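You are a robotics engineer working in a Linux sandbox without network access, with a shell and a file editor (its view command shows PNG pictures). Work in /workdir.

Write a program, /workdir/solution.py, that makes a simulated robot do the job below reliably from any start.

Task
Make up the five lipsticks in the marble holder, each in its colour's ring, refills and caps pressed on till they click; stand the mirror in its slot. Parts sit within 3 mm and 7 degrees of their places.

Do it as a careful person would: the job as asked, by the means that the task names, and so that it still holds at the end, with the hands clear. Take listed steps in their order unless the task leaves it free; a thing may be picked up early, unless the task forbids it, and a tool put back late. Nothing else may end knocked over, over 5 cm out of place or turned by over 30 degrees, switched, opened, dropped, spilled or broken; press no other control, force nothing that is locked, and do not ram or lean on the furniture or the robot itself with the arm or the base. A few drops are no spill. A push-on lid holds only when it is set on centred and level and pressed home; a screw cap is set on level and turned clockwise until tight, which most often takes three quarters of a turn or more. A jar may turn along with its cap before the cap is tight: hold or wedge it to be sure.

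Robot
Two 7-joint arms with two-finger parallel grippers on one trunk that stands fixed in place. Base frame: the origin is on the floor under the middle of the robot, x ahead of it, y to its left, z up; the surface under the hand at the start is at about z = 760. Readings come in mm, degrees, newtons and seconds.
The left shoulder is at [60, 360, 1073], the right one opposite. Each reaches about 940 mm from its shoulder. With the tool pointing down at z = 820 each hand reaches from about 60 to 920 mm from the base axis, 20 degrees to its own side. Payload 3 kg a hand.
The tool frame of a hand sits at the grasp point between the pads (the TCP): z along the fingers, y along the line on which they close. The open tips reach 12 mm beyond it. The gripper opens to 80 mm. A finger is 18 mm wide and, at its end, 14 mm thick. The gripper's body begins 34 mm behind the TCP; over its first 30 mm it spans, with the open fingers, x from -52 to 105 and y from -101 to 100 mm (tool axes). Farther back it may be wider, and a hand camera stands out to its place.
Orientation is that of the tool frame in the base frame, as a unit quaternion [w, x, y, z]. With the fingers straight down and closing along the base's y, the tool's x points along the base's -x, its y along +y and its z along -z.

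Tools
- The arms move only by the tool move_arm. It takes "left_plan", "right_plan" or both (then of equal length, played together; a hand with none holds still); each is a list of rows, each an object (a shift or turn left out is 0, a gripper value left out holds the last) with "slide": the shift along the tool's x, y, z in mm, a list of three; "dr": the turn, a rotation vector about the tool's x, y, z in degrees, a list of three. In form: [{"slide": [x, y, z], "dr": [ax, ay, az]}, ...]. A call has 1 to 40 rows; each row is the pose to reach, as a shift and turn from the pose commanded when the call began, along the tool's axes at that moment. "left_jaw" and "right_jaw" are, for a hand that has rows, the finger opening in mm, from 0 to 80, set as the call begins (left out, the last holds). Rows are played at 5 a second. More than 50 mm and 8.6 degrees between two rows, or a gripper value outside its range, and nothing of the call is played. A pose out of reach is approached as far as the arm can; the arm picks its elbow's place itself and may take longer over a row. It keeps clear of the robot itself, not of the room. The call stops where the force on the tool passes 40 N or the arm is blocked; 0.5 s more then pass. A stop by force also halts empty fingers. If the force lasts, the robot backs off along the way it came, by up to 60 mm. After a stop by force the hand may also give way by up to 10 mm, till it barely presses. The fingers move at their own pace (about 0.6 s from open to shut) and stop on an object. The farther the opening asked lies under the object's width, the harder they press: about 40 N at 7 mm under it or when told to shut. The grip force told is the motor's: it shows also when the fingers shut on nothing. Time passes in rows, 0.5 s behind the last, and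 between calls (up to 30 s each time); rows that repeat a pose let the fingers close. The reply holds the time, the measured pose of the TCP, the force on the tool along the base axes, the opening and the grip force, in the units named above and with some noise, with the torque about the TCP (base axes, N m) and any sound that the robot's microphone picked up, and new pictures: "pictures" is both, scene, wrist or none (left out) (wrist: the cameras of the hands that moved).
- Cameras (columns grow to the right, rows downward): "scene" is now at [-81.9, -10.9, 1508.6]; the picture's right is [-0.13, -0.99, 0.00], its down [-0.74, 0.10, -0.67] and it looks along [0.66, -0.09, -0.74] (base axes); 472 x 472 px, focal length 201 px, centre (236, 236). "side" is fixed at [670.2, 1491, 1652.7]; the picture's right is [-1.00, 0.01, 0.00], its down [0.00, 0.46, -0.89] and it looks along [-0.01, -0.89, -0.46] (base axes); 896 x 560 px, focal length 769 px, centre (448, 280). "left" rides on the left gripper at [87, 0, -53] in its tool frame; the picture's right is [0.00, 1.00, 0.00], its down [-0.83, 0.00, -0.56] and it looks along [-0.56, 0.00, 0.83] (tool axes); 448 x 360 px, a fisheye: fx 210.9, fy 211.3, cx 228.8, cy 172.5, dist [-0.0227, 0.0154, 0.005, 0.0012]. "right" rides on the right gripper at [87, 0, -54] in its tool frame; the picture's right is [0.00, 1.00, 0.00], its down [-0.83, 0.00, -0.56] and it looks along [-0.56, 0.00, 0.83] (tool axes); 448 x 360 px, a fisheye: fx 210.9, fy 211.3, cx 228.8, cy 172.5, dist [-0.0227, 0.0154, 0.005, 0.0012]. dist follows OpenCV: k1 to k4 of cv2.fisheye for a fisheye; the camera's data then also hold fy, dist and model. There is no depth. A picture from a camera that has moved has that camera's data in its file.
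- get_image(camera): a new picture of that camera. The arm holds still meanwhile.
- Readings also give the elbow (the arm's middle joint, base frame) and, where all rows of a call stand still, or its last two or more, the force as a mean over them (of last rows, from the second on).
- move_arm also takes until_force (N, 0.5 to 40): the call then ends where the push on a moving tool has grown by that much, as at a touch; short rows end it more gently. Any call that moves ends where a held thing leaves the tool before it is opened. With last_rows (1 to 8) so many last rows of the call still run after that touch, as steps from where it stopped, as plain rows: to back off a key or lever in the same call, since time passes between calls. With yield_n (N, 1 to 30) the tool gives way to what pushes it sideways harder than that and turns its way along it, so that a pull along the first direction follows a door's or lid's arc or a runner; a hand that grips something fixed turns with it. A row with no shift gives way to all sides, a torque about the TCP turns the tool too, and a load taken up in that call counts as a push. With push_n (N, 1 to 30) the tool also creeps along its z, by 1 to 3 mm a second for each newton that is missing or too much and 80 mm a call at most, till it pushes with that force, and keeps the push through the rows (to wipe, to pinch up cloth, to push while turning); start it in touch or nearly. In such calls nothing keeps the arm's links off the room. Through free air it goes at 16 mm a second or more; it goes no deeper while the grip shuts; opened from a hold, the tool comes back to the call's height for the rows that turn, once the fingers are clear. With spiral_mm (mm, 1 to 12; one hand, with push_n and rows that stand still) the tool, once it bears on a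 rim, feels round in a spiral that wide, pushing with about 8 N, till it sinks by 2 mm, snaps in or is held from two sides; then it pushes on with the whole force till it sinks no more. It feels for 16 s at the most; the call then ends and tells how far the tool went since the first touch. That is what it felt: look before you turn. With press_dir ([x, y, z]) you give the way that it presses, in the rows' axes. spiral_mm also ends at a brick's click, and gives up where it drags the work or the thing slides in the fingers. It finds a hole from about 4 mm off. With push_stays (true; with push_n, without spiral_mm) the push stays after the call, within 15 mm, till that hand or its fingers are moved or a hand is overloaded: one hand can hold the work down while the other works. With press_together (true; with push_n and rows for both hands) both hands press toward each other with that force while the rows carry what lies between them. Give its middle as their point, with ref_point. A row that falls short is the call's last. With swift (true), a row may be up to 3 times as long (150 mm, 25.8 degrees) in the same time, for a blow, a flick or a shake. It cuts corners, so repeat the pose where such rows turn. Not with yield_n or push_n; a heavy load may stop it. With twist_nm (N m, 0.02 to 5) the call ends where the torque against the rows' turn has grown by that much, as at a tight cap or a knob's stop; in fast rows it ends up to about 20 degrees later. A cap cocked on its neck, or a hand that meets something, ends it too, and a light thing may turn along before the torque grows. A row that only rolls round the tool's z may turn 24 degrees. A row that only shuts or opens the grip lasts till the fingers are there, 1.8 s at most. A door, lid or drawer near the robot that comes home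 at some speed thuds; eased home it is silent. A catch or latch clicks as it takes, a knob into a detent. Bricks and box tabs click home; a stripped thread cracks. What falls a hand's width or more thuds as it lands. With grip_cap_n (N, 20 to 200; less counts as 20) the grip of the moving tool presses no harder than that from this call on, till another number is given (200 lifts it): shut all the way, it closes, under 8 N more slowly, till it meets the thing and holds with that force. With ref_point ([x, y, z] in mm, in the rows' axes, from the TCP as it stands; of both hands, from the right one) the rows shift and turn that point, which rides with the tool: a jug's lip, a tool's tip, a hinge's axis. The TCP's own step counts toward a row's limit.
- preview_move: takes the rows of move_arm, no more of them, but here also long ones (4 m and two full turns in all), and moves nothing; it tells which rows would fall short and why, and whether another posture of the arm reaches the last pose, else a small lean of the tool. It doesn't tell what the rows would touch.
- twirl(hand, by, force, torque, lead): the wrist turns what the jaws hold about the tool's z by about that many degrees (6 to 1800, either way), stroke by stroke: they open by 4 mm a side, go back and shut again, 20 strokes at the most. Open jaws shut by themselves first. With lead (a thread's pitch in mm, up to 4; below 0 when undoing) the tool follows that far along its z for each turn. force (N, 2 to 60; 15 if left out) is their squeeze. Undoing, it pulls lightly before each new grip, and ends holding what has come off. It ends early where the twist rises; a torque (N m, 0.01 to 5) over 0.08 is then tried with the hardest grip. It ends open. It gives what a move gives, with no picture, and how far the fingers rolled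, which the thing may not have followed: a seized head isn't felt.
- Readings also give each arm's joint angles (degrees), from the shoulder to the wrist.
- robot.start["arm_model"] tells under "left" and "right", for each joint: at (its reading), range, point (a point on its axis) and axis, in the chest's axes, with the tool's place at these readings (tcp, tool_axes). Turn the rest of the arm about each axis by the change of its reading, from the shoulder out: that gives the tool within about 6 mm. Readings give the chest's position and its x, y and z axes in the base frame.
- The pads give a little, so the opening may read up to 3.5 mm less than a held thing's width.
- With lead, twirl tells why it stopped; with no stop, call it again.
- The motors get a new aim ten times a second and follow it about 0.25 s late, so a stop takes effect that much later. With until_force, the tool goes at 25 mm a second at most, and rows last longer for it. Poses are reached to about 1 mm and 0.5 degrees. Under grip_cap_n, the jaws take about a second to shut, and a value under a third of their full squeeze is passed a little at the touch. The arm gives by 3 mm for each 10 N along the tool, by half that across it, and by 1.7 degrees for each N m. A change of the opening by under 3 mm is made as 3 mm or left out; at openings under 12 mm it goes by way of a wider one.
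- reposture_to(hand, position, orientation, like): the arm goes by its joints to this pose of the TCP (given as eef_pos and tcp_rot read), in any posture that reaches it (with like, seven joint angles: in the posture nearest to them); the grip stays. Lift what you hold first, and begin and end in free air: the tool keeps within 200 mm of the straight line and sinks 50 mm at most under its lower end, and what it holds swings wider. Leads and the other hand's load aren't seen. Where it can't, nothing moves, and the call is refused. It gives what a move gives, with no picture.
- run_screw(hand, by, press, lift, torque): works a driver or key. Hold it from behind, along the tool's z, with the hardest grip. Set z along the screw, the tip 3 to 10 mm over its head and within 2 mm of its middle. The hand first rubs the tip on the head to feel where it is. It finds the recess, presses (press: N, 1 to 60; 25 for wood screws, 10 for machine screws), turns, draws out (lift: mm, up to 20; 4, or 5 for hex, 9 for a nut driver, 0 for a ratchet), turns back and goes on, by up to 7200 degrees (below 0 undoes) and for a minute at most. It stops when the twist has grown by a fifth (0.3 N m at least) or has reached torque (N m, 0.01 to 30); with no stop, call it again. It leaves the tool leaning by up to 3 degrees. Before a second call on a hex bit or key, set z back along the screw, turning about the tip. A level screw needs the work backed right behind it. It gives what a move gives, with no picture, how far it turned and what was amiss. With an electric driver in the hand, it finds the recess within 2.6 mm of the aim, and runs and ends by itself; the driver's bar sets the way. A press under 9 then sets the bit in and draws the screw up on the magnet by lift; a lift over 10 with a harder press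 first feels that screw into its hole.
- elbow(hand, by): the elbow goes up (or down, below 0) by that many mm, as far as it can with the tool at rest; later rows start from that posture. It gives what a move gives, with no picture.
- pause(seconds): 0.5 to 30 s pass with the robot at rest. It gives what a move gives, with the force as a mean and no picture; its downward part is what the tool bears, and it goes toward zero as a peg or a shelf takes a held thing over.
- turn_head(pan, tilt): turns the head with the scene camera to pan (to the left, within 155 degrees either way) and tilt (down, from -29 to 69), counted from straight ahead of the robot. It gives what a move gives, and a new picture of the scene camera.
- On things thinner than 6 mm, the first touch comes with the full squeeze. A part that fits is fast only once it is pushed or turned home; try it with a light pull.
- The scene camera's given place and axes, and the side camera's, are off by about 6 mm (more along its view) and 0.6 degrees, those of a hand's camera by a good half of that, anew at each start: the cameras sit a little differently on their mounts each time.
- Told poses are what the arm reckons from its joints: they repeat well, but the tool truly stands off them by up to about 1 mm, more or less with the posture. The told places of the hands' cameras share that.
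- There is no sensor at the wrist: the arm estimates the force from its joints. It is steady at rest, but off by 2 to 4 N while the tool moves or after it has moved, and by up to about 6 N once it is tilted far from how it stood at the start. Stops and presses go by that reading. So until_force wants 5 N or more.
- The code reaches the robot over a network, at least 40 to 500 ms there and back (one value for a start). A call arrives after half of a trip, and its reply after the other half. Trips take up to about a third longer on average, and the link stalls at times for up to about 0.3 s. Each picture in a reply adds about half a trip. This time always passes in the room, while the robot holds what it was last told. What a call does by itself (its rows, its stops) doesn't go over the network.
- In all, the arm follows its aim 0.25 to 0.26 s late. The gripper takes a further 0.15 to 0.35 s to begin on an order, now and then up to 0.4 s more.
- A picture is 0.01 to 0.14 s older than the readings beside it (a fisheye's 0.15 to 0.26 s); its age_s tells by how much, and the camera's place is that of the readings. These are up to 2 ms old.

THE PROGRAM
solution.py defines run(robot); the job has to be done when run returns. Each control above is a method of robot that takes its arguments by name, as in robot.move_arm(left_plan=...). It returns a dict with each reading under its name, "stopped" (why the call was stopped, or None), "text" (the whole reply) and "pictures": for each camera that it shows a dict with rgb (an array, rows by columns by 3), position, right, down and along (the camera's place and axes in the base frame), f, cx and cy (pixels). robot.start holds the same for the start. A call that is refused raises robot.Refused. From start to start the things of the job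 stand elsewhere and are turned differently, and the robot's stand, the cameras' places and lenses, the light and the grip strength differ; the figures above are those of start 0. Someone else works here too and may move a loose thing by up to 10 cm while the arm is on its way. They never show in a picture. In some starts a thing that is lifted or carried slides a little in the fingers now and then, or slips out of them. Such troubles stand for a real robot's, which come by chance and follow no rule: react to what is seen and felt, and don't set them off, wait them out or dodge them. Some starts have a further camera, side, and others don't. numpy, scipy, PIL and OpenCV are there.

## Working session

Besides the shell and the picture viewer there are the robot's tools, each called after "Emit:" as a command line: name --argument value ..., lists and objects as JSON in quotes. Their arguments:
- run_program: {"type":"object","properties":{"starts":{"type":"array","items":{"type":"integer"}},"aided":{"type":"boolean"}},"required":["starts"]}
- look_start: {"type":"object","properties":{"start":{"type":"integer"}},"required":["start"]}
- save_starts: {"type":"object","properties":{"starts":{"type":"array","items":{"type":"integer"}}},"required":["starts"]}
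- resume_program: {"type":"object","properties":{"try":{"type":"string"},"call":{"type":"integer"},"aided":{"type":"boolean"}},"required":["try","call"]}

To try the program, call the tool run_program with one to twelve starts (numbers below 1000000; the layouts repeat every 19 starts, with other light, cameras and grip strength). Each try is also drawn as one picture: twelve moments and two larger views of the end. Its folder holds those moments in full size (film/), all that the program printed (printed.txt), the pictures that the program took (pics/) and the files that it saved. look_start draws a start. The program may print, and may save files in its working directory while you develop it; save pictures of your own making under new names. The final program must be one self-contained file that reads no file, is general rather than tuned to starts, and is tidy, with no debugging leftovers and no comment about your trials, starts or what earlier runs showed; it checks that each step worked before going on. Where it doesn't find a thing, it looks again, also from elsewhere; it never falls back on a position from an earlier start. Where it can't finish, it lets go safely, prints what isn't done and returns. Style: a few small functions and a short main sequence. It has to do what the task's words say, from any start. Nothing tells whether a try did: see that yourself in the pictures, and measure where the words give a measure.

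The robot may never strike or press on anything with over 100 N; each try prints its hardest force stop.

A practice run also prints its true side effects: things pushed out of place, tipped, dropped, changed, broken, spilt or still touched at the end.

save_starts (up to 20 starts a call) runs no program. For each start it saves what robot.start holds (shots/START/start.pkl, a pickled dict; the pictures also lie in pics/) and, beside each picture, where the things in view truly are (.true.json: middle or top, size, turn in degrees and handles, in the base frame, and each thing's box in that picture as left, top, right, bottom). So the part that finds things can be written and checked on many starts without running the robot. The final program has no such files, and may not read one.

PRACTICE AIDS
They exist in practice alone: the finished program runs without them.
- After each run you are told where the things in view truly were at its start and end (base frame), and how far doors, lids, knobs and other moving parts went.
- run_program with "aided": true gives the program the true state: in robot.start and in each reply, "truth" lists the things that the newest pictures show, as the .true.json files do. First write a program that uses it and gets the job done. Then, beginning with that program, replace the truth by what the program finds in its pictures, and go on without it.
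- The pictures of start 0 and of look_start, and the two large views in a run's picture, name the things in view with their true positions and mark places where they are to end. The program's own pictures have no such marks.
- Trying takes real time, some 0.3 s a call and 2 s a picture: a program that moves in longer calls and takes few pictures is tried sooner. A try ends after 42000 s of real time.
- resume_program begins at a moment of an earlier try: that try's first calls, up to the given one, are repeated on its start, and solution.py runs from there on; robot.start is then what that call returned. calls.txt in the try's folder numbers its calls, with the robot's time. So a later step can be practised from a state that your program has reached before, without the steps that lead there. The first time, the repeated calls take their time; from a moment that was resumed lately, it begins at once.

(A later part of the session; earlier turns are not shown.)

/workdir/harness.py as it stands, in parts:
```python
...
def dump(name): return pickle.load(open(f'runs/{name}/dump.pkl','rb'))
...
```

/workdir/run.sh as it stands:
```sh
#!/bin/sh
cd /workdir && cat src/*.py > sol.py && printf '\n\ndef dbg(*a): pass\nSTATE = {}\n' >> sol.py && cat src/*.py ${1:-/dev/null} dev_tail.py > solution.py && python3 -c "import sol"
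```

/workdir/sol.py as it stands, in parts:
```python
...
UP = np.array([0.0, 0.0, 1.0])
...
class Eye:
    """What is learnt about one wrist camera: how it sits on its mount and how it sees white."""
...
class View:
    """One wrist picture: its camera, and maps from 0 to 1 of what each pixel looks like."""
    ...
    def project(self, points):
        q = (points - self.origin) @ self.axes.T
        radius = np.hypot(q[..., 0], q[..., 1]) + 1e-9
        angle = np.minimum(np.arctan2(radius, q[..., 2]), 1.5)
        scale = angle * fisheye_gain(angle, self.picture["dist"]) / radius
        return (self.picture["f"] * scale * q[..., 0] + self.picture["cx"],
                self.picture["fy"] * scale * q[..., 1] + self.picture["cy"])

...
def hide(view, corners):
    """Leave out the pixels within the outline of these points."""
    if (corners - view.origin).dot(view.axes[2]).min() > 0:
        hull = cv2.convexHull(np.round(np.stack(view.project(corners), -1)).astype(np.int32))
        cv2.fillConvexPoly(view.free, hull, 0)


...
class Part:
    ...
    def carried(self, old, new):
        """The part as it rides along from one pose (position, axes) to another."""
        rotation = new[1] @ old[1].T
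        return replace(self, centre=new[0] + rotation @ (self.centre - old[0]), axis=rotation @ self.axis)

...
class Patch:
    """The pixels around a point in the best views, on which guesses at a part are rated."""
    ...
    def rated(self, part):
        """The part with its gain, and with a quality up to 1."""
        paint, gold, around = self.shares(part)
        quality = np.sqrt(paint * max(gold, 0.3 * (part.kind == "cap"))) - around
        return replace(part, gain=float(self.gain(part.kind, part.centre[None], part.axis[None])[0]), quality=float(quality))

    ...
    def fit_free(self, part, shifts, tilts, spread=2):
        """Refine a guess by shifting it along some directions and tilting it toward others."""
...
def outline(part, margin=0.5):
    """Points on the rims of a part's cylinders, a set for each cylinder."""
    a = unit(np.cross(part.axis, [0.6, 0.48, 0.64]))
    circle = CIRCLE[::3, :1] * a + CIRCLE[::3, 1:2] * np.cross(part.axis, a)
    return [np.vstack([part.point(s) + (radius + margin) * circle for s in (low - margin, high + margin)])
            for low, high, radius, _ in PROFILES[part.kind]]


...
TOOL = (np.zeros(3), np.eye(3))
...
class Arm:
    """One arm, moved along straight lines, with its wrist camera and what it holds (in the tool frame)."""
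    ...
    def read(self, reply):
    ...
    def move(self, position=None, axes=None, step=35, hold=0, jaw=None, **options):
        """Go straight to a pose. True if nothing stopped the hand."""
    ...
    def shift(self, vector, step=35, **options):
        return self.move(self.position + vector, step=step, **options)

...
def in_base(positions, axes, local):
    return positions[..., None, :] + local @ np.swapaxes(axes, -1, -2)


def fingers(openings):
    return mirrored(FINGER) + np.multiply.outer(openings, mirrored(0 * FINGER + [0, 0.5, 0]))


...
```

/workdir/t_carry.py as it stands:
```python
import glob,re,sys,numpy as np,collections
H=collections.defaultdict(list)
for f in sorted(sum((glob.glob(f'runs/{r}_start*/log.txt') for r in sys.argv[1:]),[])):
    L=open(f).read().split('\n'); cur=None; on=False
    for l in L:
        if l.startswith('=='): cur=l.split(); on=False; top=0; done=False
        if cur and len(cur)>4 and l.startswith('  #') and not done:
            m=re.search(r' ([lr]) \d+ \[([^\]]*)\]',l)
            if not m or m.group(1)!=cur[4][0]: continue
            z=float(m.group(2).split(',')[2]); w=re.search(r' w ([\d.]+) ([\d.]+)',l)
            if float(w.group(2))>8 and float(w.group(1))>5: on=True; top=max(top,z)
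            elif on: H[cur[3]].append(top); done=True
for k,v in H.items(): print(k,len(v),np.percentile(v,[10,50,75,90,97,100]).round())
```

```bash
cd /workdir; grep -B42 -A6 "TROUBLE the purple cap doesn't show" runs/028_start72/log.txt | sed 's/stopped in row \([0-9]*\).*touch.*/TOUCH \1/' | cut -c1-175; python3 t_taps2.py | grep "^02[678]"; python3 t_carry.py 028
```

```text
  #663 preview_move tNone  every row is in reach
  #664  t1614.6 r 2 [384.2, -206.2, 875.1] F [-1.5, -1.3, 2.3] w 34.3 0.1 q [ 43  -9 -19 166   6  20  18] {'right_jaw': 34.0}
  #665  t1618.3 r 14 [383.9, -206.5, 808.0] F [-0.7, 0.3, 1.2] w 34.3 0.1 q [ 46   8 -14 162  44   9 -11] {'until_force': 7}
  #666  t1620.7 r 9 [384.5, -203.8, 786.0] F [0.6, -0.8, 2.9] w 34.3 0.1 q [ 41  13  -6 158  56   7 -21] {'until_force': 7}
  #667  t1622.7 r 5 [384.5, -203.8, 785.9] F [0.7, -0.7, 2.7] w 21.1 43.7 q [ 42  13  -6 158  56   7 -21] {'right_jaw': 0.0}
  #668  t1623.9 r 3 [384.0, -206.7, 807.6] F [0.3, 0.5, 0.4] w 21.1 44.3 q [ 46   8 -13 162  44   9 -11] 
  #669  t1625.3 r 4 [384.5, -206.0, 870.0] F [1.8, -1.3, -0.1] w 21.1 43.9 q [ 44  -8 -20 166   7  18  18] 
  #670  t1626.2 r 1 [385.0, -206.8, 899.8] F [-0.3, -1.1, 1.3] w 21.1 44.1 q [ 43 -15 -21 166   0  25  23] 
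  #671  t1629.4 r 13 [429.4, -3.5, 927.9] F [-1.2, -0.3, 2.2] w 21.1 44.0 q [  91    6  -52  142   90   38 -128] 
  #672  t1631.5 l 7 [429.3, 111.6, 1025.9] F [-0.7, -1.3, -1.0] w 37.7 0.0 q [  22  -18    2  152   65   47 -113] 
  #673  t1632.9 l 4 [429.4, 64.5, 980.3] F [0.2, -1.6, -1.3] w 79.7 0.0 q [  26   -9    5  149   75   40 -120] pic168 {'left_jaw': 80.0}
  #674  t1636.3 l 14 [430.3, 64.9, 980.8] F [1.4, -0.4, -0.2] w 79.7 0.0 q [ 24  -9   7 149  76  40 -30] pic169 {'left_jaw': 80.0}
in giver [ 1.06 -0.34 -7.09] [ 0.02  0.   -0.22] 0.68
  #675  t1637.9 l 4 [430.1, 38.5, 983.5] F [0.5, -1.1, -0.6] w 31.0 0.1 q [ 25  -8  13 146  56  33  -9] {'left_jaw': 31.0}
  #676  t1639.0 l 2 [429.3, 31.0, 970.5] F [0.4, -0.2, -1.1] w 31.0 0.1 q [ 26  -5  13 145  59  32 -11] 
  #677  t1641.5 l 8 [429.8, 17.1, 949.1] F [0.3, -1.9, 0.5] w 31.0 0.1 q [ 27  -1  14 144  63  28 -14] {'until_force': 7} stopped in row 8 (left hand): the force on the tool c
  #678  t1642.5 l 2 [430.5, 15.7, 947.9] F [-1.1, 0.8, 4.1] w 31.0 0.0 q [ 27   0  14 143  64  28 -14] {'until_force': 7}
  #679  t1644.5 l 5 [430.2, 15.9, 948.1] F [-1.1, 0.6, 2.9] w 21.8 44.3 q [ 27   0  14 143  64  28 -14] {'left_jaw': 0.0}
  #680  t1646.6 r 5 [429.4, -5.2, 925.6] F [-0.6, -2.1, -1.1] w 38.2 0.1 q [  90    7  -52  142   92   40 -129] {'right_jaw': 38.0}
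  #681  t1648.2 r 5 [429.9, -53.8, 975.7] F [1.4, 1.9, 2.4] w 38.2 0.0 q [  85  -12  -52  148   70   31 -117] 
  #682  t1651.4 r 9 [410.4, -338.2, 1079.8] F [-1.2, 0.8, 1.4] w 38.2 0.0 q [ 28 -39 -22 151 -15  66 -73] 
  #683  t1653.0 l 5 [445.7, 35.2, 908.0] F [0.5, -0.1, 0.3] w 21.6 44.7 q [ 30   8  10 136  -2  37  27] 
  #684  t1654.2 l 3 [445.7, 35.4, 898.9] F [0.2, -0.5, 0.5] w 21.6 44.2 q [ 30   9  10 136  -3  36  27] pic170 
  #685  t1657.6 l 13 [446.3, 36.0, 901.0] F [0.4, -0.5, 0.6] w 21.6 44.1 q [ 22   9  18 136  -4  35 -52] pic171 
holder [431.22  -7.95  82.45] [ 1.06 -1.82  0.31] 0.88
held [ 0.39  0.   15.77] [-0. -0. -1.] slid [0.   0.86 1.1 ] 0.59
  #686  t1658.6 l 1 [446.9, 34.0, 909.6] F [-0.5, 0.0, 1.5] w 21.6 43.9 q [ 22   8  18 136  -4  36 -52] 
  #687  t1659.4 l 1 [447.3, 33.6, 902.7] F [0.2, 0.4, 2.6] w 21.6 44.2 q [ 22   9  18 136  -5  36 -52] 
  #688  t1660.2 l 1 [446.6, 34.7, 895.5] F [0.8, -0.2, 1.8] w 21.6 44.3 q [ 22  10  18 136  -5  34 -52] 
  #689  t1668.8 l 40 [446.5, 34.3, 844.0] F [0.0, -0.1, 0.5] w 21.6 43.6 q [ 23  17  16 136 -10  28 -48] {'until_force': 7} TOUCH 40
tap [ 0.27 -0.41  2.12] [ 0.  -0.1  0.5] 21.6
  #690  t1670.2 l 4 [446.6, 34.1, 843.6] F [-1.3, 0.6, 6.0] w 21.6 43.8 q [ 23  17  16 136 -10  28 -48] 
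  #691  t1671.6 l 4 [446.5, 34.0, 843.2] F [-2.6, 1.7, 10.7] w 21.6 43.7 q [ 23  17  16 136 -10  28 -48] 
  #692  t1673.0 l 4 [446.7, 34.0, 843.0] F [-4.0, 3.0, 15.5] w 21.6 44.2 q [ 23  17  16 136 -10  28 -48] 
  #693  t1674.5 l 4 [446.7, 34.3, 842.0] F [-4.9, 4.0, 20.2] w 21.6 43.9 q [ 23  17  16 136 -10  28 -48]  heard: snap
pressed 10.0 -2.0 [-5.06  4.05 20.26] True
  #694  t1675.5 l 2 [446.3, 34.7, 842.3] F [-0.7, 0.0, 2.6] w 21.6 44.4 q [ 23  17  16 136 -10  28 -48] 
  #695  t1677.5 l 5 [446.5, 34.8, 842.2] F [1.4, 0.5, 1.6] w 30.5 0.1 q [ 23  17  16 136 -10  28 -48] {'left_jaw': 30.6}
  #696  t1679.1 l 4 [447.1, 34.4, 919.2] F [-0.2, -1.0, -0.8] w 30.5 0.0 q [ 21   7  19 136  -3  38 -53] 
seated purple cap True
  #697  t1682.3 l 13 [401.0, -3.7, 919.9] F [2.2, -0.7, -0.1] w 79.9 0.1 q [ 30   5  17 137  -3  38  42] pic172 {'left_jaw': 80.0}
holder [430.98  -7.85  82.45] [-0.24  0.1   0.  ] 0.75
TROUBLE the purple cap doesn't show in the holder
  #698  t1683.3 l 1 [401.0, -3.7, 919.9] F [2.1, -0.8, -0.1] w 79.9 0.2 q [ 30   5  17 137  -3  38  42] 
  #699  t1686.1 l 11 [409.4, 321.4, 1080.0] F [0.5, -2.0, 0.3] w 79.9 0.1 q [ 24 -38 -16 151 -10  65 -75] 
  #700  t1686.9 r 1 [410.3, -338.2, 1079.9] F [0.4, -0.5, 0.0] w 38.2 0.2 q [ 28 -39 -22 151 -15  66 -73] 
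  #701  t1690.1 l 13 [403.8, -3.5, 918.4] F [-0.3, -1.1, 1.1] w 79.9 0.0 q [ 29   6  18 136  -3  38  42] pic173 {'left_jaw': 80.0}
holder [431.38  -7.67  82.47] [0.4  0.18 0.02] 0.74
  #702  t1693.0 l 11 [408.4, 323.3, 1078.4] F [0.3, -2.8, -0.1] w 79.9 0.0 q [ 23 -38 -16 152 -10  65 -76] 
026 case 36 first 0.67 mean 3.1 >8: 4 | 026 refill 36 first 0.97 mean 1.6 >8: 1 | 026 cap 35 first 0.77 mean 1.6 >8: 1 | 
027 case 34 first 0.79 mean 1.6 >8: 0 | 027 refill 34 first 1.00 mean 1.0 >8: 0 | 027 cap 41 first 0.66 mean 2.0 >8: 2 | 
028 case 35 first 0.60 mean 2.5 >8: 2 | 028 refill 35 first 0.97 mean 1.1 >8: 0 | 028 cap 35 first 0.60 mean 2.5 >8: 1 | 
passed 70 [926. 928. 929. 931. 938. 990.]
in 35 [ 870.  871.  871. 1016. 1031. 1031.]
moved 43 [ 870.  871.  871. 1000. 1020. 1030.]
```

```bash
cd /workdir && cat t_pics.py; python3 t_pics.py 028_start72 170 171 172 173 174 177; grep -n "heard: thud" runs/028_start72/log.txt | cut -c1-200; sed -n '/#702 /,/#722 /p' runs/028_start72/log.txt | cut -c1-150
```

```text
import sys,pickle,numpy as np,cv2
d=pickle.load(open(f'runs/{sys.argv[1]}/dump.pkl','rb'))
ims=[]
for i in map(int,sys.argv[2:]):
    im=np.ascontiguousarray(d['pics'][i]['rgb'][:,:,::-1]); cv2.putText(im,str(i),(5,20),0,.7,(0,255,255),2); ims.append(im)
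while len(ims)%3: ims.append(0*ims[0])
cv2.imwrite('v/a.png',np.vstack([np.hstack(ims[i:i+3]) for i in range(0,len(ims),3)]))
1027:  #723  t1753.5 r 8 [382.4, -157.3, 985.5] F [-0.2, -0.8, 2.5] w 79.7 0.1 q [ 24 -22   8 155   4  47  36] pic189  heard: thud
  #702  t1693.0 l 11 [408.4, 323.3, 1078.4] F [0.3, -2.8, -0.1] w 79.9 0.0 q [ 23 -38 -16 152 -10  65 -76] 
  #703  t1697.4 r 15 [401.0, -3.9, 920.5] F [-0.3, 1.2, 3.9] w 79.7 0.0 q [ 32   4  14 138  -2  37  55] pic174 {'right_jaw': 80.0}
holder [429.65  -6.56  82.02] [-1.73  1.11 -0.45] 0.85
  #704  t1700.7 r 13 [409.6, -338.8, 1080.0] F [-1.6, 1.7, -1.2] w 79.7 0.1 q [ 27 -38 -21 151 -14  67 -75] 
  #705  t1701.6 l 1 [408.8, 323.4, 1078.1] F [-1.0, -2.5, 1.0] w 79.9 0.1 q [ 23 -38 -16 152 -10  65 -75] {'left_jaw': 80.0}
  #706  t1704.8 l 13 [495.3, 139.3, 991.0] F [0.6, -0.8, -0.7] w 79.9 0.0 q [  48   -4  -21  136   -2   48 -148] pic175 
  #707  t1707.1 l 8 [494.2, 320.1, 1052.1] F [1.6, -2.8, 1.3] w 79.9 0.1 q [  36  -21  -30  141  -12   58 -162] pic176 
  #708  t1710.2 l 12 [455.4, 259.5, 1011.3] F [0.1, -0.8, -1.4] w 79.9 0.1 q [ 28 -20 -14 149  -6  51 -78] pic177 
  #709  t1713.7 l 14 [504.6, 239.5, 991.4] F [0.1, -0.9, -0.8] w 79.9 0.2 q [ 18  -8  -3 141   0  48   9] pic178 
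  #710  t1716.0 l 8 [503.8, 419.4, 1081.6] F [1.1, -1.7, -0.1] w 79.9 0.1 q [  8 -18 -14 136  -5  62 -10] pic179 
  #711  t1718.0 l 7 [395.6, 319.1, 1052.2] F [0.8, 2.1, 0.8] w 79.9 0.1 q [ 13 -37  -6 156  -4  61   4] pic180 
  #712  t1720.3 l 8 [395.9, 138.6, 992.1] F [-0.1, -0.2, -0.8] w 79.9 0.1 q [ 23 -19  10 152   5  47  23] pic181 
  #713  t1722.4 l 7 [435.9, -10.2, 1001.5] F [0.4, -3.4, 0.3] w 79.9 0.1 q [ 26   1  18 128  -1  51  39] pic182 
  #714  t1723.5 l 2 [435.6, -9.9, 1039.9] F [0.0, -1.2, -0.9] w 79.9 0.1 q [ 26  -2  18 125   1  56  38] 
  #715  t1726.5 l 11 [410.0, 321.7, 1079.6] F [1.3, -3.9, 0.7] w 79.9 0.2 q [ 24 -37 -16 151 -10  66 -75] 
tray [395.61 285.7   -0.78] 0.71

    brown cap [389.  317.8 776. ] [-0.96  0.28  0.  ] 0.76 [ 0.38 -0.18]
  #716  t1734.9 r 1 [409.8, -338.0, 1080.0] F [-1.7, -0.5, 1.7] w 79.7 0.1 q [ 27 -38 -21 151 -14  67 -74] {'right_jaw': 80.0}
  #717  t1737.9 r 12 [484.0, -158.2, 984.8] F [-0.9, 1.3, 0.8] w 79.7 0.1 q [  53   -7  -27  140   -5   47 -134] pic183 
  #718  t1740.2 r 8 [482.6, -338.1, 1044.5] F [-1.9, -0.1, 1.7] w 79.7 0.1 q [  42  -25  -37  143  -17   58 -146] pic184 
  #719  t1743.3 r 12 [443.0, -277.6, 1004.7] F [-2.2, -0.2, 0.8] w 79.7 0.1 q [ 30 -23 -18 152  -9  50 -64] pic185 
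  #720  t1746.8 r 14 [493.3, -257.5, 985.5] F [-2.4, 0.8, 1.1] w 79.7 0.0 q [ 18 -10  -5 144  -1  46  21] pic186 
  #721  t1749.1 r 8 [491.9, -437.8, 1074.9] F [-1.9, -0.9, 2.8] w 79.7 0.0 q [ 10 -20 -19 138  -8  61   3] pic187 
  #722  t1751.2 r 7 [383.0, -337.8, 1044.2] F [-0.8, -0.5, 3.2] w 79.7 0.0 q [ 12 -40  -8 160  -6  60  16] pic188 
```

View /workdir/v/a.png

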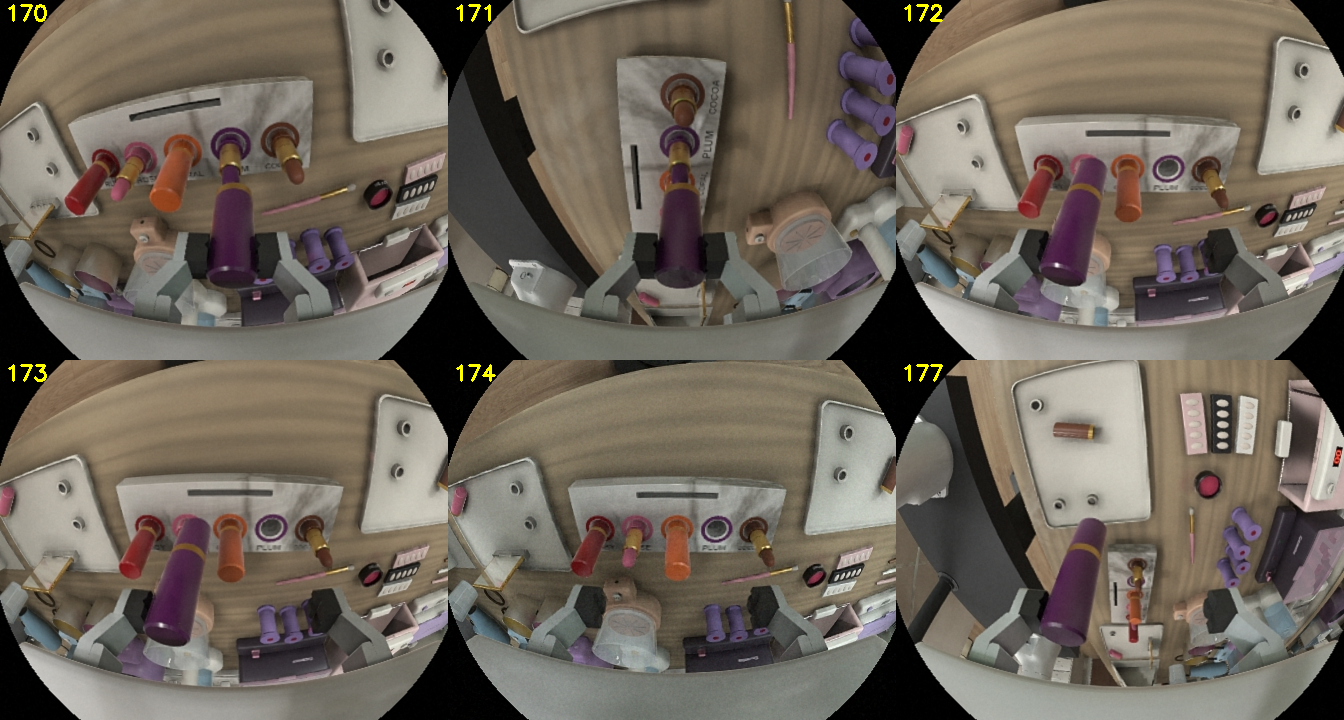

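```bash
cd /workdir && grep -n " 167[3-9]\.[0-9]" runs/028_start72/calls.txt | cut -c1-160; head -3 runs/028_start72/calls.txt | cut -c1-160; cat > tmp_main.py <<'EOF'


def run(robot):
    arm = Arm(robot, "left")
    arm.move(hold=2, pictures="wrist")
    for opening in (31, 40, 52):
        arm.move(hold=4, jaw=opening, pictures="wrist")
    arm.shift(12 * UP, 4, hold=2, pictures="wrist")
    arm.shift(60 * UP, 10, hold=2, pictures="wrist")
EOF
./run.sh tmp_main.py; python3 lg3.py 028_start{85,84,72,73,74,75,89} | grep -i "taps\|^---\|giver" | sed 's/\] \[.*\] \.\. /] .. /' | cut -c1-150
```

```text
692:692 1673.0 s move_arm
693:693 1674.5 s move_arm
694:694 1675.5 s move_arm
695:695 1677.5 s move_arm
696:696 1679.1 s move_arm
1 1.0 s move_arm
2 3.6 s move_arm
3 4.4 s move_arm
--- 028_start85 12/16 first tap
brown case in l -1.7 2 taps [5.52 0.61 14.06] .. [-1.1 -0.61 -1.21] slid [-0.43 1.07 1.23] 0.68
pink cap passed r -1.88 8 taps [-0.05 0.02 29.57] .. [1.32 -0.06 1.77] slid [-0. -0.85 -0.] 0.54
orange cap passed l -0.47 8 taps [0.43 -1.15 30.14] .. [1.02 -0.76 3.34] slid [-0. 0.35 -1.02] 0.66
purple cap passed r -0.55 8 taps [4.5 -0.17 29.98] .. [1.06 -0.91 3.7] slid [0.24 1.28 -1.99] 0.52
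--- 028_start84 11/16 first tap
red case in l -0.71 8 taps [-0.41 -0.15 16.26] .. [0.71 -0.46 0.57] slid [-0. -0.86 -0.76] 0.76
brown case in l -0.73 3 taps [-0.12 0.58 15.06] .. [0.61 -0.36 -0.14] slid [-0. -0.74 0.24] 0.81
orange cap passed l -0.42 4 taps [-0.07 -0.28 28.58] .. [0.42 -0.2 2.58] slid [-0. 0.38 -1.15] 0.61
pink cap passed r -0.24 3 taps [-0.21 0.8 28.78] .. [0.29 -0.46 1.68] slid [0. -0.73 -0.61] 0.46
brown cap passed l -0.26 3 taps [0.43 -0.15 28.07] .. [-0.03 0.27 1.87] slid [-0. 0.02 -0.61] 0.55
--- 028_start72 14/16 first tap
red case passed l -0.25 3 taps [-0.14 -0.33 16.19] .. [0.65 -0.25 0.59] slid [0. 0.69 0.23] 0.8
orange case in l -0.7 3 taps [-0.08 0.23 15.22] .. [0.61 -0.33 0.02] slid [-0. 1.02 -0.02] 0.81
purple cap passed r -0.49 in giver [1.06 -0.34 -7.09] [0.02 0. -0.22] 0.68
--- 028_start73 8/16 first tap
red case in l -0.71 5 taps [0.61 0.47 15.4] .. [0.47 0.65 0.3] slid [0. -0.46 -0.5] 0.8
purple case passed r -0.68 9 taps [-0.11 0.52 18.69] .. [0.95 0.42 3.08] slid [-0.01 -0.55 1.77] 0.83
brown case in l -0.72 11 taps [0.01 0.76 16.43] .. [1.75 0.57 0.82] slid [0. -0.55 -0.63] 0.89
orange refill passed r -1.3 3 taps [-0.78 0.8 9.4] .. [0.6 -0.17 2.5] slid [-0. 0.4 0.78] 0.89
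red cap passed l -0.8 3 taps [-0.37 -0.28 28.41] .. [0.52 -0.32 1.51] slid [-0. -0.11 0.88] 0.58
purple cap passed r -2.46 9 taps [-1. 0.96 30.75] .. [1.39 -0.05 2.86] slid [-0. -0.51 -1.49] 0.58
brown cap passed l -0.34 8 taps [0.44 -0.09 33.01] .. [1.29 -1.05 5.31] slid [0.01 -0.34 -4.4] 0.58
mirror     4 taps [0.1 -0.26 18.] .. [-0.43 -1.27 -0.] slid [-0. -0.86 0.35] 0.57
--- 028_start74 12/16 first tap
red case in l -0.71 6 taps [0.35 -0.56 14.77] .. [-0.52 -0.42 -0.33] slid [-0. 0.24 0.83] 0.8
orange case in l -0.71 4 taps [0.88 0.64 15.3] .. [0.2 -0.66 -0.6] slid [0. 0.77 0.4] 0.82
brown case in l -0.72 4 taps [-0.71 -0.08 16.28] .. [0.57 -1.27 -0.02] slid [0. 0.55 0.12] 0.79
purple cap passed r -0.49 2 taps [-0.65 0.74 27.19] .. [0. 0.26 0.39] slid [0. 0.39 0.57] 0.62
--- 028_start75 11/16 first tap
orange case in l -0.72 3 taps [-0.04 -0.01 15.13] .. [0.2 0.53 -0.17] slid [0. -0.16 0.07] 0.85
purple case in r -0.92 3 taps [1.44 -0.54 15.1] .. [0.58 -0.15 -0.19] slid [0.01 0.81 -0.06] 0.62
orange cap passed l -0.9 3 taps [-0.48 -1.08 22.28] .. [1.48 0.19 -4.53] slid [-0.01 1.01 5.8] 0.41
brown cap passed l -0.56 3 taps [-0.26 -0.15 29.38] .. [0.91 0.33 2.49] slid [-0.01 0.39 -2.17] 0.64
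purple cap passed r -0.24 2 taps [-0.94 -0.1 27.66] .. [-0.5 0.48 0.96] slid [-0. 0.29 -0.91] 0.6
--- 028_start89 14/16 first tap
purple case in r -0.72 2 taps [0.68 -0.57 15.68] .. [-0.37 0.51 -0.11] slid [-0. -0.21 0.31] 0.66
brown cap passed l -0.24 3 taps [-0.04 0.29 28.93] .. [0.69 -0.16 2.73] slid [0. 0.27 -0.96] 0.61
```

Emit:
resume_program --try "028_start72" --call 694

```text
start 72: the program ran to its end; ended at 1687 s after 6 calls; force stops 0; side effects: lip cap purple is still touched; picture: runs/029_start72/film.png
truly, at the start (base frame, mm): lipstick holder middle [431.0, -7.0, 773.0], turned 82.0 degrees; red lipstick case middle [345.0, 125.0, 771.0], turned 178.0 degrees; pink lipstick case middle [402.0, -334.0, 785.0], turned 0.0 degrees; orange lipstick case middle [432.0, 291.0, 785.0], turned 91.0 degrees; purple lipstick case middle [487.0, -196.0, 785.0], turned -101.0 degrees; brown lipstick case middle [371.0, 384.0, 785.0], turned -178.0 degrees; two-sided mirror middle [464.0, -297.0, 807.0], turned -94.0 degrees; red lipstick refill middle [441.0, -371.0, 773.0], turned 22.0 degrees; pink lipstick refill middle [319.0, 433.0, 768.0], turned 94.0 degrees; orange lipstick refill middle [429.0, -247.0, 773.0], turned 161.0 degrees; purple lipstick refill middle [391.0, 362.0, 773.0], turned 0.0 degrees; brown lipstick refill middle [367.0, 247.0, 773.0], turned 39.0 degrees; red lipstick cap middle [445.0, 342.0, 776.0], turned 146.0 degrees; pink lipstick cap middle [356.0, -339.0, 776.0], turned -65.0 degrees; orange lipstick cap middle [511.0, 204.0, 771.0], turned -11.0 degrees; purple lipstick cap middle [469.0, -384.0, 776.0], turned 66.0 degrees
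truly, at the end (base frame, mm): lipstick holder middle [428.0, -6.0, 773.0], turned 84.0 degrees; red lipstick case middle [428.0, -94.0, 788.0], turned -62.0 degrees; pink lipstick case middle [433.0, -51.0, 788.0], turned -83.0 degrees; orange lipstick case middle [438.0, -7.0, 788.0], turned 6.0 degrees; purple lipstick case middle [435.0, 35.0, 859.0], turned -42.0 degrees; brown lipstick case middle [448.0, 80.0, 788.0], turned 117.0 degrees; two-sided mirror middle [464.0, -296.0, 807.0], turned -94.0 degrees; red lipstick refill middle [428.0, -94.0, 822.0], turned -61.0 degrees; pink lipstick refill middle [433.0, -51.0, 822.0], turned -155.0 degrees; orange lipstick refill middle [438.0, -7.0, 822.0], turned -172.0 degrees; purple lipstick refill middle [433.0, 36.0, 893.0], turned -173.0 degrees; brown lipstick refill middle [448.0, 80.0, 822.0], turned -175.0 degrees; red lipstick cap middle [428.0, -94.0, 825.0], turned 172.0 degrees; pink lipstick cap middle [346.0, -356.0, 776.0], turned -151.0 degrees; orange lipstick cap middle [438.0, -7.0, 825.0], turned 143.0 degrees; purple lipstick cap middle [433.0, 36.0, 896.0], turned 131.0 degrees
```

```bash
cd /workdir && cut -c1-200 runs/029_start72/log.txt && python3 t_pics.py 029_start72 0 1 2 3 4 5
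```

```text
  #1  t1676.7 l 3 [446.7, 34.6, 842.3] F [-0.7, 0.0, 2.8] w 21.6 44.1 q [ 23  17  16 136 -10  28 -48] pic0 
  #2  t1678.8 l 5 [446.8, 34.8, 842.2] F [0.7, -1.0, 1.9] w 31.4 0.1 q [ 23  17  16 136 -10  28 -48] pic1 {'left_jaw': 31.0}
  #3  t1680.9 l 5 [447.4, 35.5, 841.9] F [2.4, 0.4, 1.7] w 40.3 0.1 q [ 23  17  16 136 -10  27 -48] pic2 {'left_jaw': 40.0}
  #4  t1682.8 l 5 [449.1, 35.0, 841.5] F [6.0, 0.5, 1.2] w 51.6 0.0 q [ 24  17  15 136 -11  27 -48] pic3 {'left_jaw': 52.0}
  #5  t1684.5 l 5 [447.1, 35.0, 852.6] F [2.3, 1.5, -2.9] w 52.3 0.1 q [ 23  16  16 136 -10  29 -48] pic4 
  #6  t1686.7 l 8 [446.8, 34.7, 912.8] F [0.6, -0.6, 0.4] w 52.3 0.1 q [ 22   7  18 136  -4  37 -52] pic5 
cpu 0.08
```

View /workdir/v/a.png

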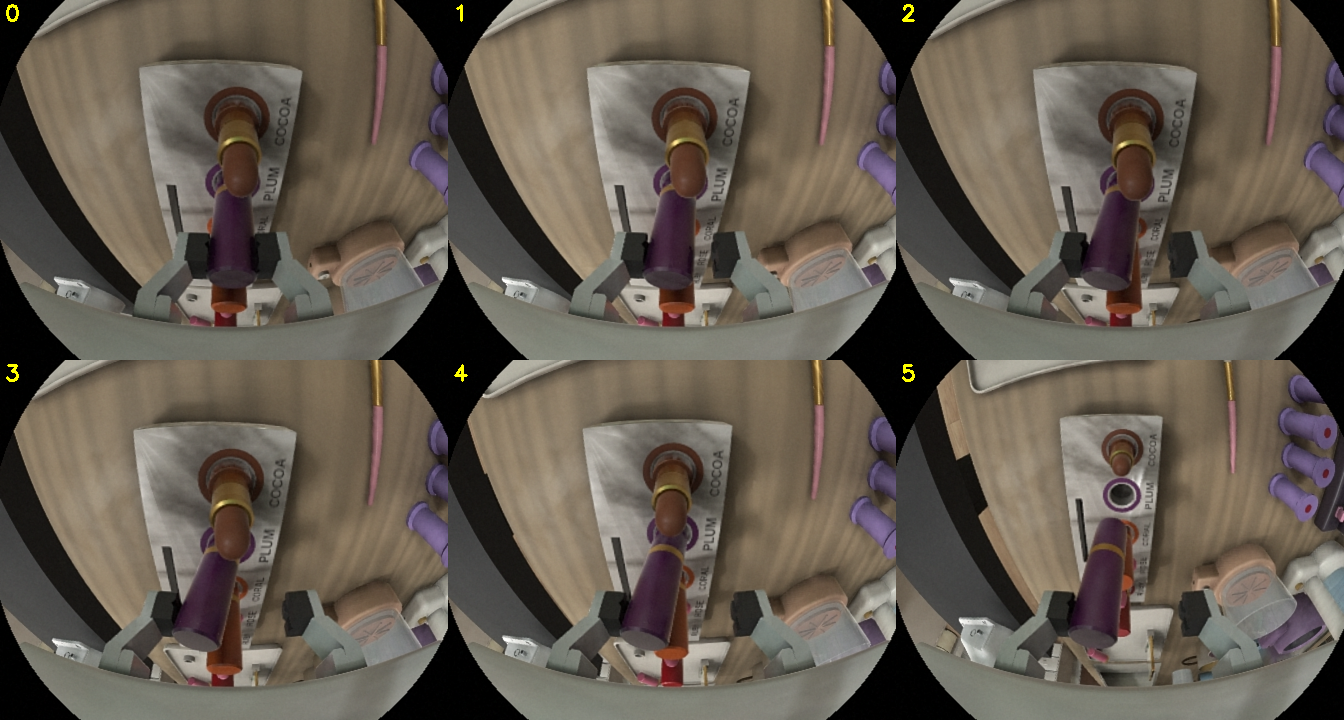

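```bash
cd /workdir && export OMP_NUM_THREADS=1 OPENBLAS_NUM_THREADS=1; cat > t_giver.py <<'EOF'
import glob,re,numpy as np
rows=[]
for f in sorted(sum((glob.glob(f'runs/{r}_start*/log.txt') for r in ('022','023','026','027','028','03?')),[])):
    L=open(f).read().split('\n'); cur=None; n=-1
    for i,l in enumerate(L):
        if l.startswith('=='): cur=l.split()
        if l.startswith('in giver'):
            n+=1
            b=[np.array([float(x) for x in s.split()]) for s in re.findall(r'\[([^\]]*)\]',l)]
            touch=0; w=None; held=''
            for m in L[i+1:i+30]:
                if 'stopped in row' in m and w is None: touch+=1
                if "_jaw': 0.0" in m and w is None: w=re.search(r' w ([\d.]+) ([\d.]+)',m).groups()
                if m.startswith(('held','TROUBLE')): held=re.sub(r'\s+',' ',m)[-34:]; break
            rows.append((f[5:16],n,cur[1],cur[2],b[0],b[1],float(l.split()[-1]),touch,w,held))
print(len(rows))
for k in ('refill','cap','case'):
    R=[r for r in rows if r[3]==k]; a=np.array([[*r[4],*r[5],r[6]] for r in R]); print(k,len(R),np.median(a,0).round(2),a.std(0).round(2))
for r in rows:
    if abs(r[4][2])>3.5 or abs(r[5][2])>0.13 or r[7]: print(*r)
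EOF
python3 t_giver.py | cut -c1-190
```

```text
342
refill 165 [ 0.37  0.12 -0.32  0.    0.    0.01  0.82] [1.07 0.84 0.81 0.   0.   0.03 0.05]
cap 168 [ 0.28 -0.06 -0.54  0.    0.    0.02  0.52] [1.4  0.98 1.27 0.   0.   0.03 0.06]
case 9 [ 0.46 -0.53 -0.66  0.    0.    0.    0.63] [0.95 0.97 0.79 0.   0.   0.03 0.13]
023_start39 6 pink cap [ 3.71  1.61 -9.2 ] [ 0.   -0.   -0.02] 0.53 0 ('21.2', '28.2') 7 -1.05 0.03] [ 0.07 -0. 0. ] 0.79
026_start63 0 purple refill [-1.21  1.3   1.75] [ 0.02 -0.    0.15] 0.72 0 ('15.2', '31.0') -1. ] slid [ 0.01 -0.19 1.97] 0.83
027_start59 9 pink cap [-0.58 -1.21 -7.5 ] [ 0.02  0.   -0.19] 0.53 2 None  left hand didn't get the pink cap
028_start72 8 purple cap [ 1.06 -0.34 -7.09] [ 0.02  0.   -0.22] 0.68 1 ('21.8', '44.3')  -0. -1.] slid [0. 0.86 1.1 ] 0.59
```

```bash
cd /workdir && python3 t_pics.py 028_start72 167 168 169
```

```text
(no output)
```

View /workdir/v/a.png

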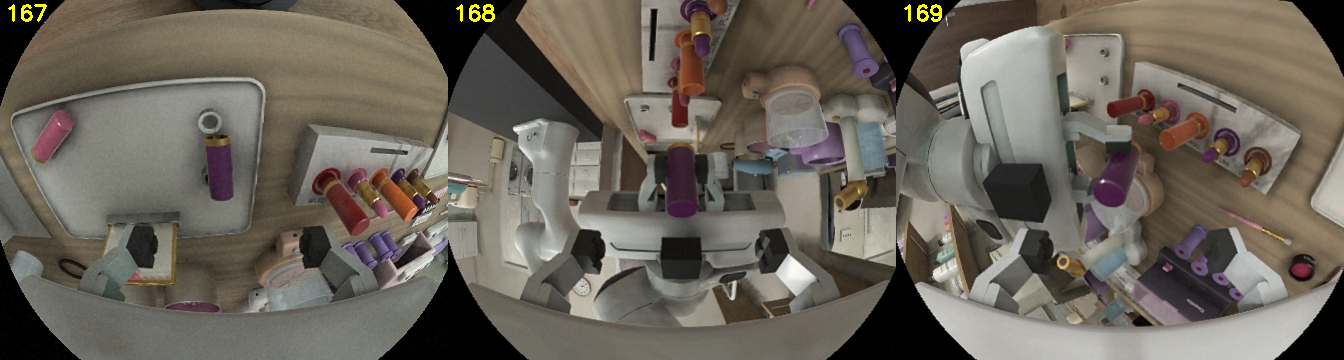

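```bash
cd /workdir && export OMP_NUM_THREADS=1 OPENBLAS_NUM_THREADS=1; cat > t_giver2.py <<'EOF'
import sys,pickle,itertools,numpy as np,cv2
from sol import *
def load(name,n):
    d=pickle.load(open(f'runs/{name}/dump.pkl','rb')); st=d['state']
    N=[x for x in st['notes'] if x['tag']=='giver'][n]
    views=[]
    for p in d['pics'][N['pic']-1:N['pic']+1]:
        e=Eye(); e.mount,e.white=st[p['side']]; views.append(View(p,e,p['opening']))
    part=Part(**N['held']).carried(TOOL,N['pose'])
    for view,finger in itertools.product(views,np.split(in_base(*N['pose'],fingers(N['opening']-2)),2)): hide(view,finger)
    return N,views,part
def draw(views,parts):
    out=[]
    for v in views:
        x,y=v.project(parts[0].centre); x,y=int(x),int(y); S=4
        im=cv2.resize(np.ascontiguousarray(v.picture['rgb'][:,:,::-1]),None,fx=S,fy=S,interpolation=cv2.INTER_CUBIC)
        for p,c in zip(parts,((0,255,0),(0,255,255),(255,255,0))):
            for pts in outline(p,0):
                h=cv2.convexHull(np.round(np.stack(v.project(pts),-1)*S+S/2).astype(np.int32)); cv2.polylines(im,[h],True,c,1)
        out.append(im[(y-55)*S:(y+55)*S,(x-40)*S:(x+40)*S])
    return np.hstack(out)
if __name__=='__main__':
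    ims=[]
    for a in sys.argv[1:]:
        name,n=a.split(':'); N,views,part=load(name,int(n)); axes=N['pose'][1]
        patch=Patch(views,part.colour,part.centre,1.0,least=0)
        f=patch.fit_free(part,np.eye(3),np.cross([axes[:,1]],part.axis))
        g=patch.fit_free(part,np.eye(3),np.zeros((0,3)))
        for p in (patch.rated(part),f,g): print(a,((p.centre-part.centre)@axes).round(1),((p.axis-part.axis)@axes).round(2),round(p.gain),round(p.quality,2))
        ims.append(draw(views,[part,f]))
    cv2.imwrite('v/a.png',np.hstack(ims))
EOF
python3 t_giver2.py 028_start72:8 027_start59:9
```

```text
028_start72:8 [0. 0. 0.] [0. 0. 0.] 442 0.37
028_start72:8 [ 1.1 -0.3 -7.1] [ 0.02  0.   -0.22] 802 0.68
028_start72:8 [  1.8  -0.6 -10.1] [-0.  0.  0.] 683 0.5
027_start59:9 [0. 0. 0.] [0. 0. 0.] 442 0.31
027_start59:9 [-0.6 -1.2 -7.5] [ 0.02  0.   -0.19] 756 0.53
027_start59:9 [-0.3 -0.7 -9.1] [-0.  0. -0.] 659 0.48
```

View /workdir/v/a.png

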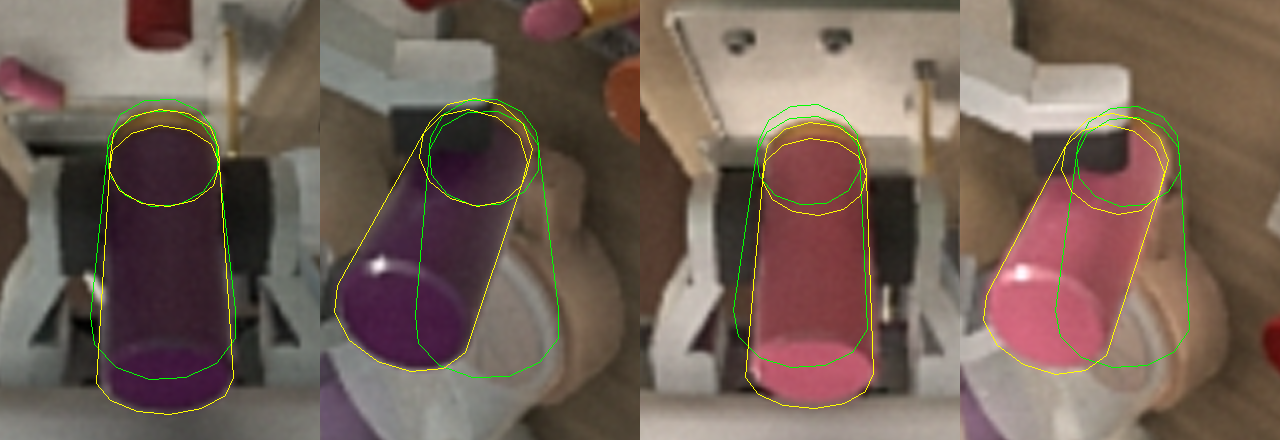

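```bash
cd /workdir && ls && wc -l src/* && cat run.sh && cat final.py
```

```text
__pycache__
build.sh
col.py
collect.py
data
dev_restore.py
dev_tail.py
ed.py
final.py
final_v1.py
geo.py
harness.py
lg.sh
lg2.py
lg3.py
lib0.py
mk_surveys.py
mos.py
pics
run.sh
runs
sheet.py
shots
sol.py
solution.py
src
src_old1
src_old2
src_old3
src_old4
src_old5
src_old6
start0
sv.py
t_all.py
t_cal.py
t_carry.py
t_case.py
t_clear.py
t_drops.py
t_dump.py
t_edge.py
t_f.py
t_flat.py
t_flip.py
t_giver.py
t_giver2.py
t_gold.py
t_hand.py
t_hard.py
t_held.py
t_hm.py
t_hm2.py
t_hm3.py
t_hm4.py
t_hs.py
t_hull.py
t_m4.py
t_map.py
t_map2.py
t_map3.py
t_mask.py
t_mem.py
t_met.py
t_mir.py
t_mir2.py
t_over.py
t_parts.py
t_pics.py
t_plan.py
t_push.py
t_refit.py
t_resnap.py
t_scene.py
t_show.py
t_sight.py
t_snap.py
t_snap2.py
t_stack.py
t_stands.py
t_stats.py
t_stuck.py
t_taps.py
t_taps2.py
t_tray.py
t_tw.py
t_x.py
tmp_main.py
truth.py
v
   99 src/a_base.py
  107 src/b_view.py
   98 src/c_holder.py
  350 src/d_things.py
  182 src/e_scene.py
  178 src/f_arm.py
  335 src/g_plan.py
  210 src/h_survey.py
  454 src/i_job.py
 2013 total
#!/bin/sh
cd /workdir && cat src/*.py > sol.py && printf '\n\ndef dbg(*a): pass\nSTATE = {}\n' >> sol.py && cat src/*.py ${1:-/dev/null} dev_tail.py > solution.py && python3 -c "import sol"
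"""Build the final solution.py from src (no dev lines)."""
import glob,re,ast,sys
text=''.join(open(f).read() for f in sorted(glob.glob('/workdir/src/*.py')))
lines=[l for l in text.split('\n') if not re.match(r'\s*(dbg|snapshot|note)\(',l)]
out='\n'.join(lines)
assert not re.search(r'\b(dbg|snapshot|note|STATE)\b',out)
tree=ast.parse(out)
names=[n.id for n in ast.walk(tree) if isinstance(n,ast.Name) and isinstance(n.ctx,ast.Load)]+[n.attr for n in ast.walk(tree) if isinstance(n,ast.Attribute) and isinstance(n.ctx,ast.Load)]
for n in ast.walk(tree):
    if isinstance(n,(ast.FunctionDef,ast.ClassDef)) and n.name not in names and not n.name.startswith('__') and n.name!='run': print('unused def',n.name)
    if isinstance(n,ast.FunctionDef):
        loads={m.id for m in ast.walk(n) if isinstance(m,ast.Name) and isinstance(m.ctx,ast.Load)}
        for m in ast.walk(n):
            if isinstance(m,ast.Name) and isinstance(m.ctx,ast.Store) and m.id not in loads and m.id!='_': print('unused var',n.name,m.id)
            if isinstance(m,ast.arg) and m.arg not in loads and m.arg!='self': print('unused arg',n.name,m.arg)
    if isinstance(n,ast.Attribute) and isinstance(n.ctx,ast.Store) and n.attr not in names: print('unused attr',n.attr)
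for n in tree.body:
    if isinstance(n,ast.Assign):
        for m in ast.walk(n):
            if isinstance(m,ast.Name) and isinstance(m.ctx,ast.Store) and m.id not in names: print('unused const',m.id)
    if isinstance(n,(ast.Import,ast.ImportFrom)):
        for a in n.names:
            if (a.asname or a.name) not in names: print('unused import',a.name)
for i,l in enumerate(lines):
    if len(l)>130: print('long',i+1,len(l),l.strip()[:60])
open(sys.argv[1] if len(sys.argv)>1 else '/workdir/solution.py','w').write(out); print(len(lines),'lines')
```

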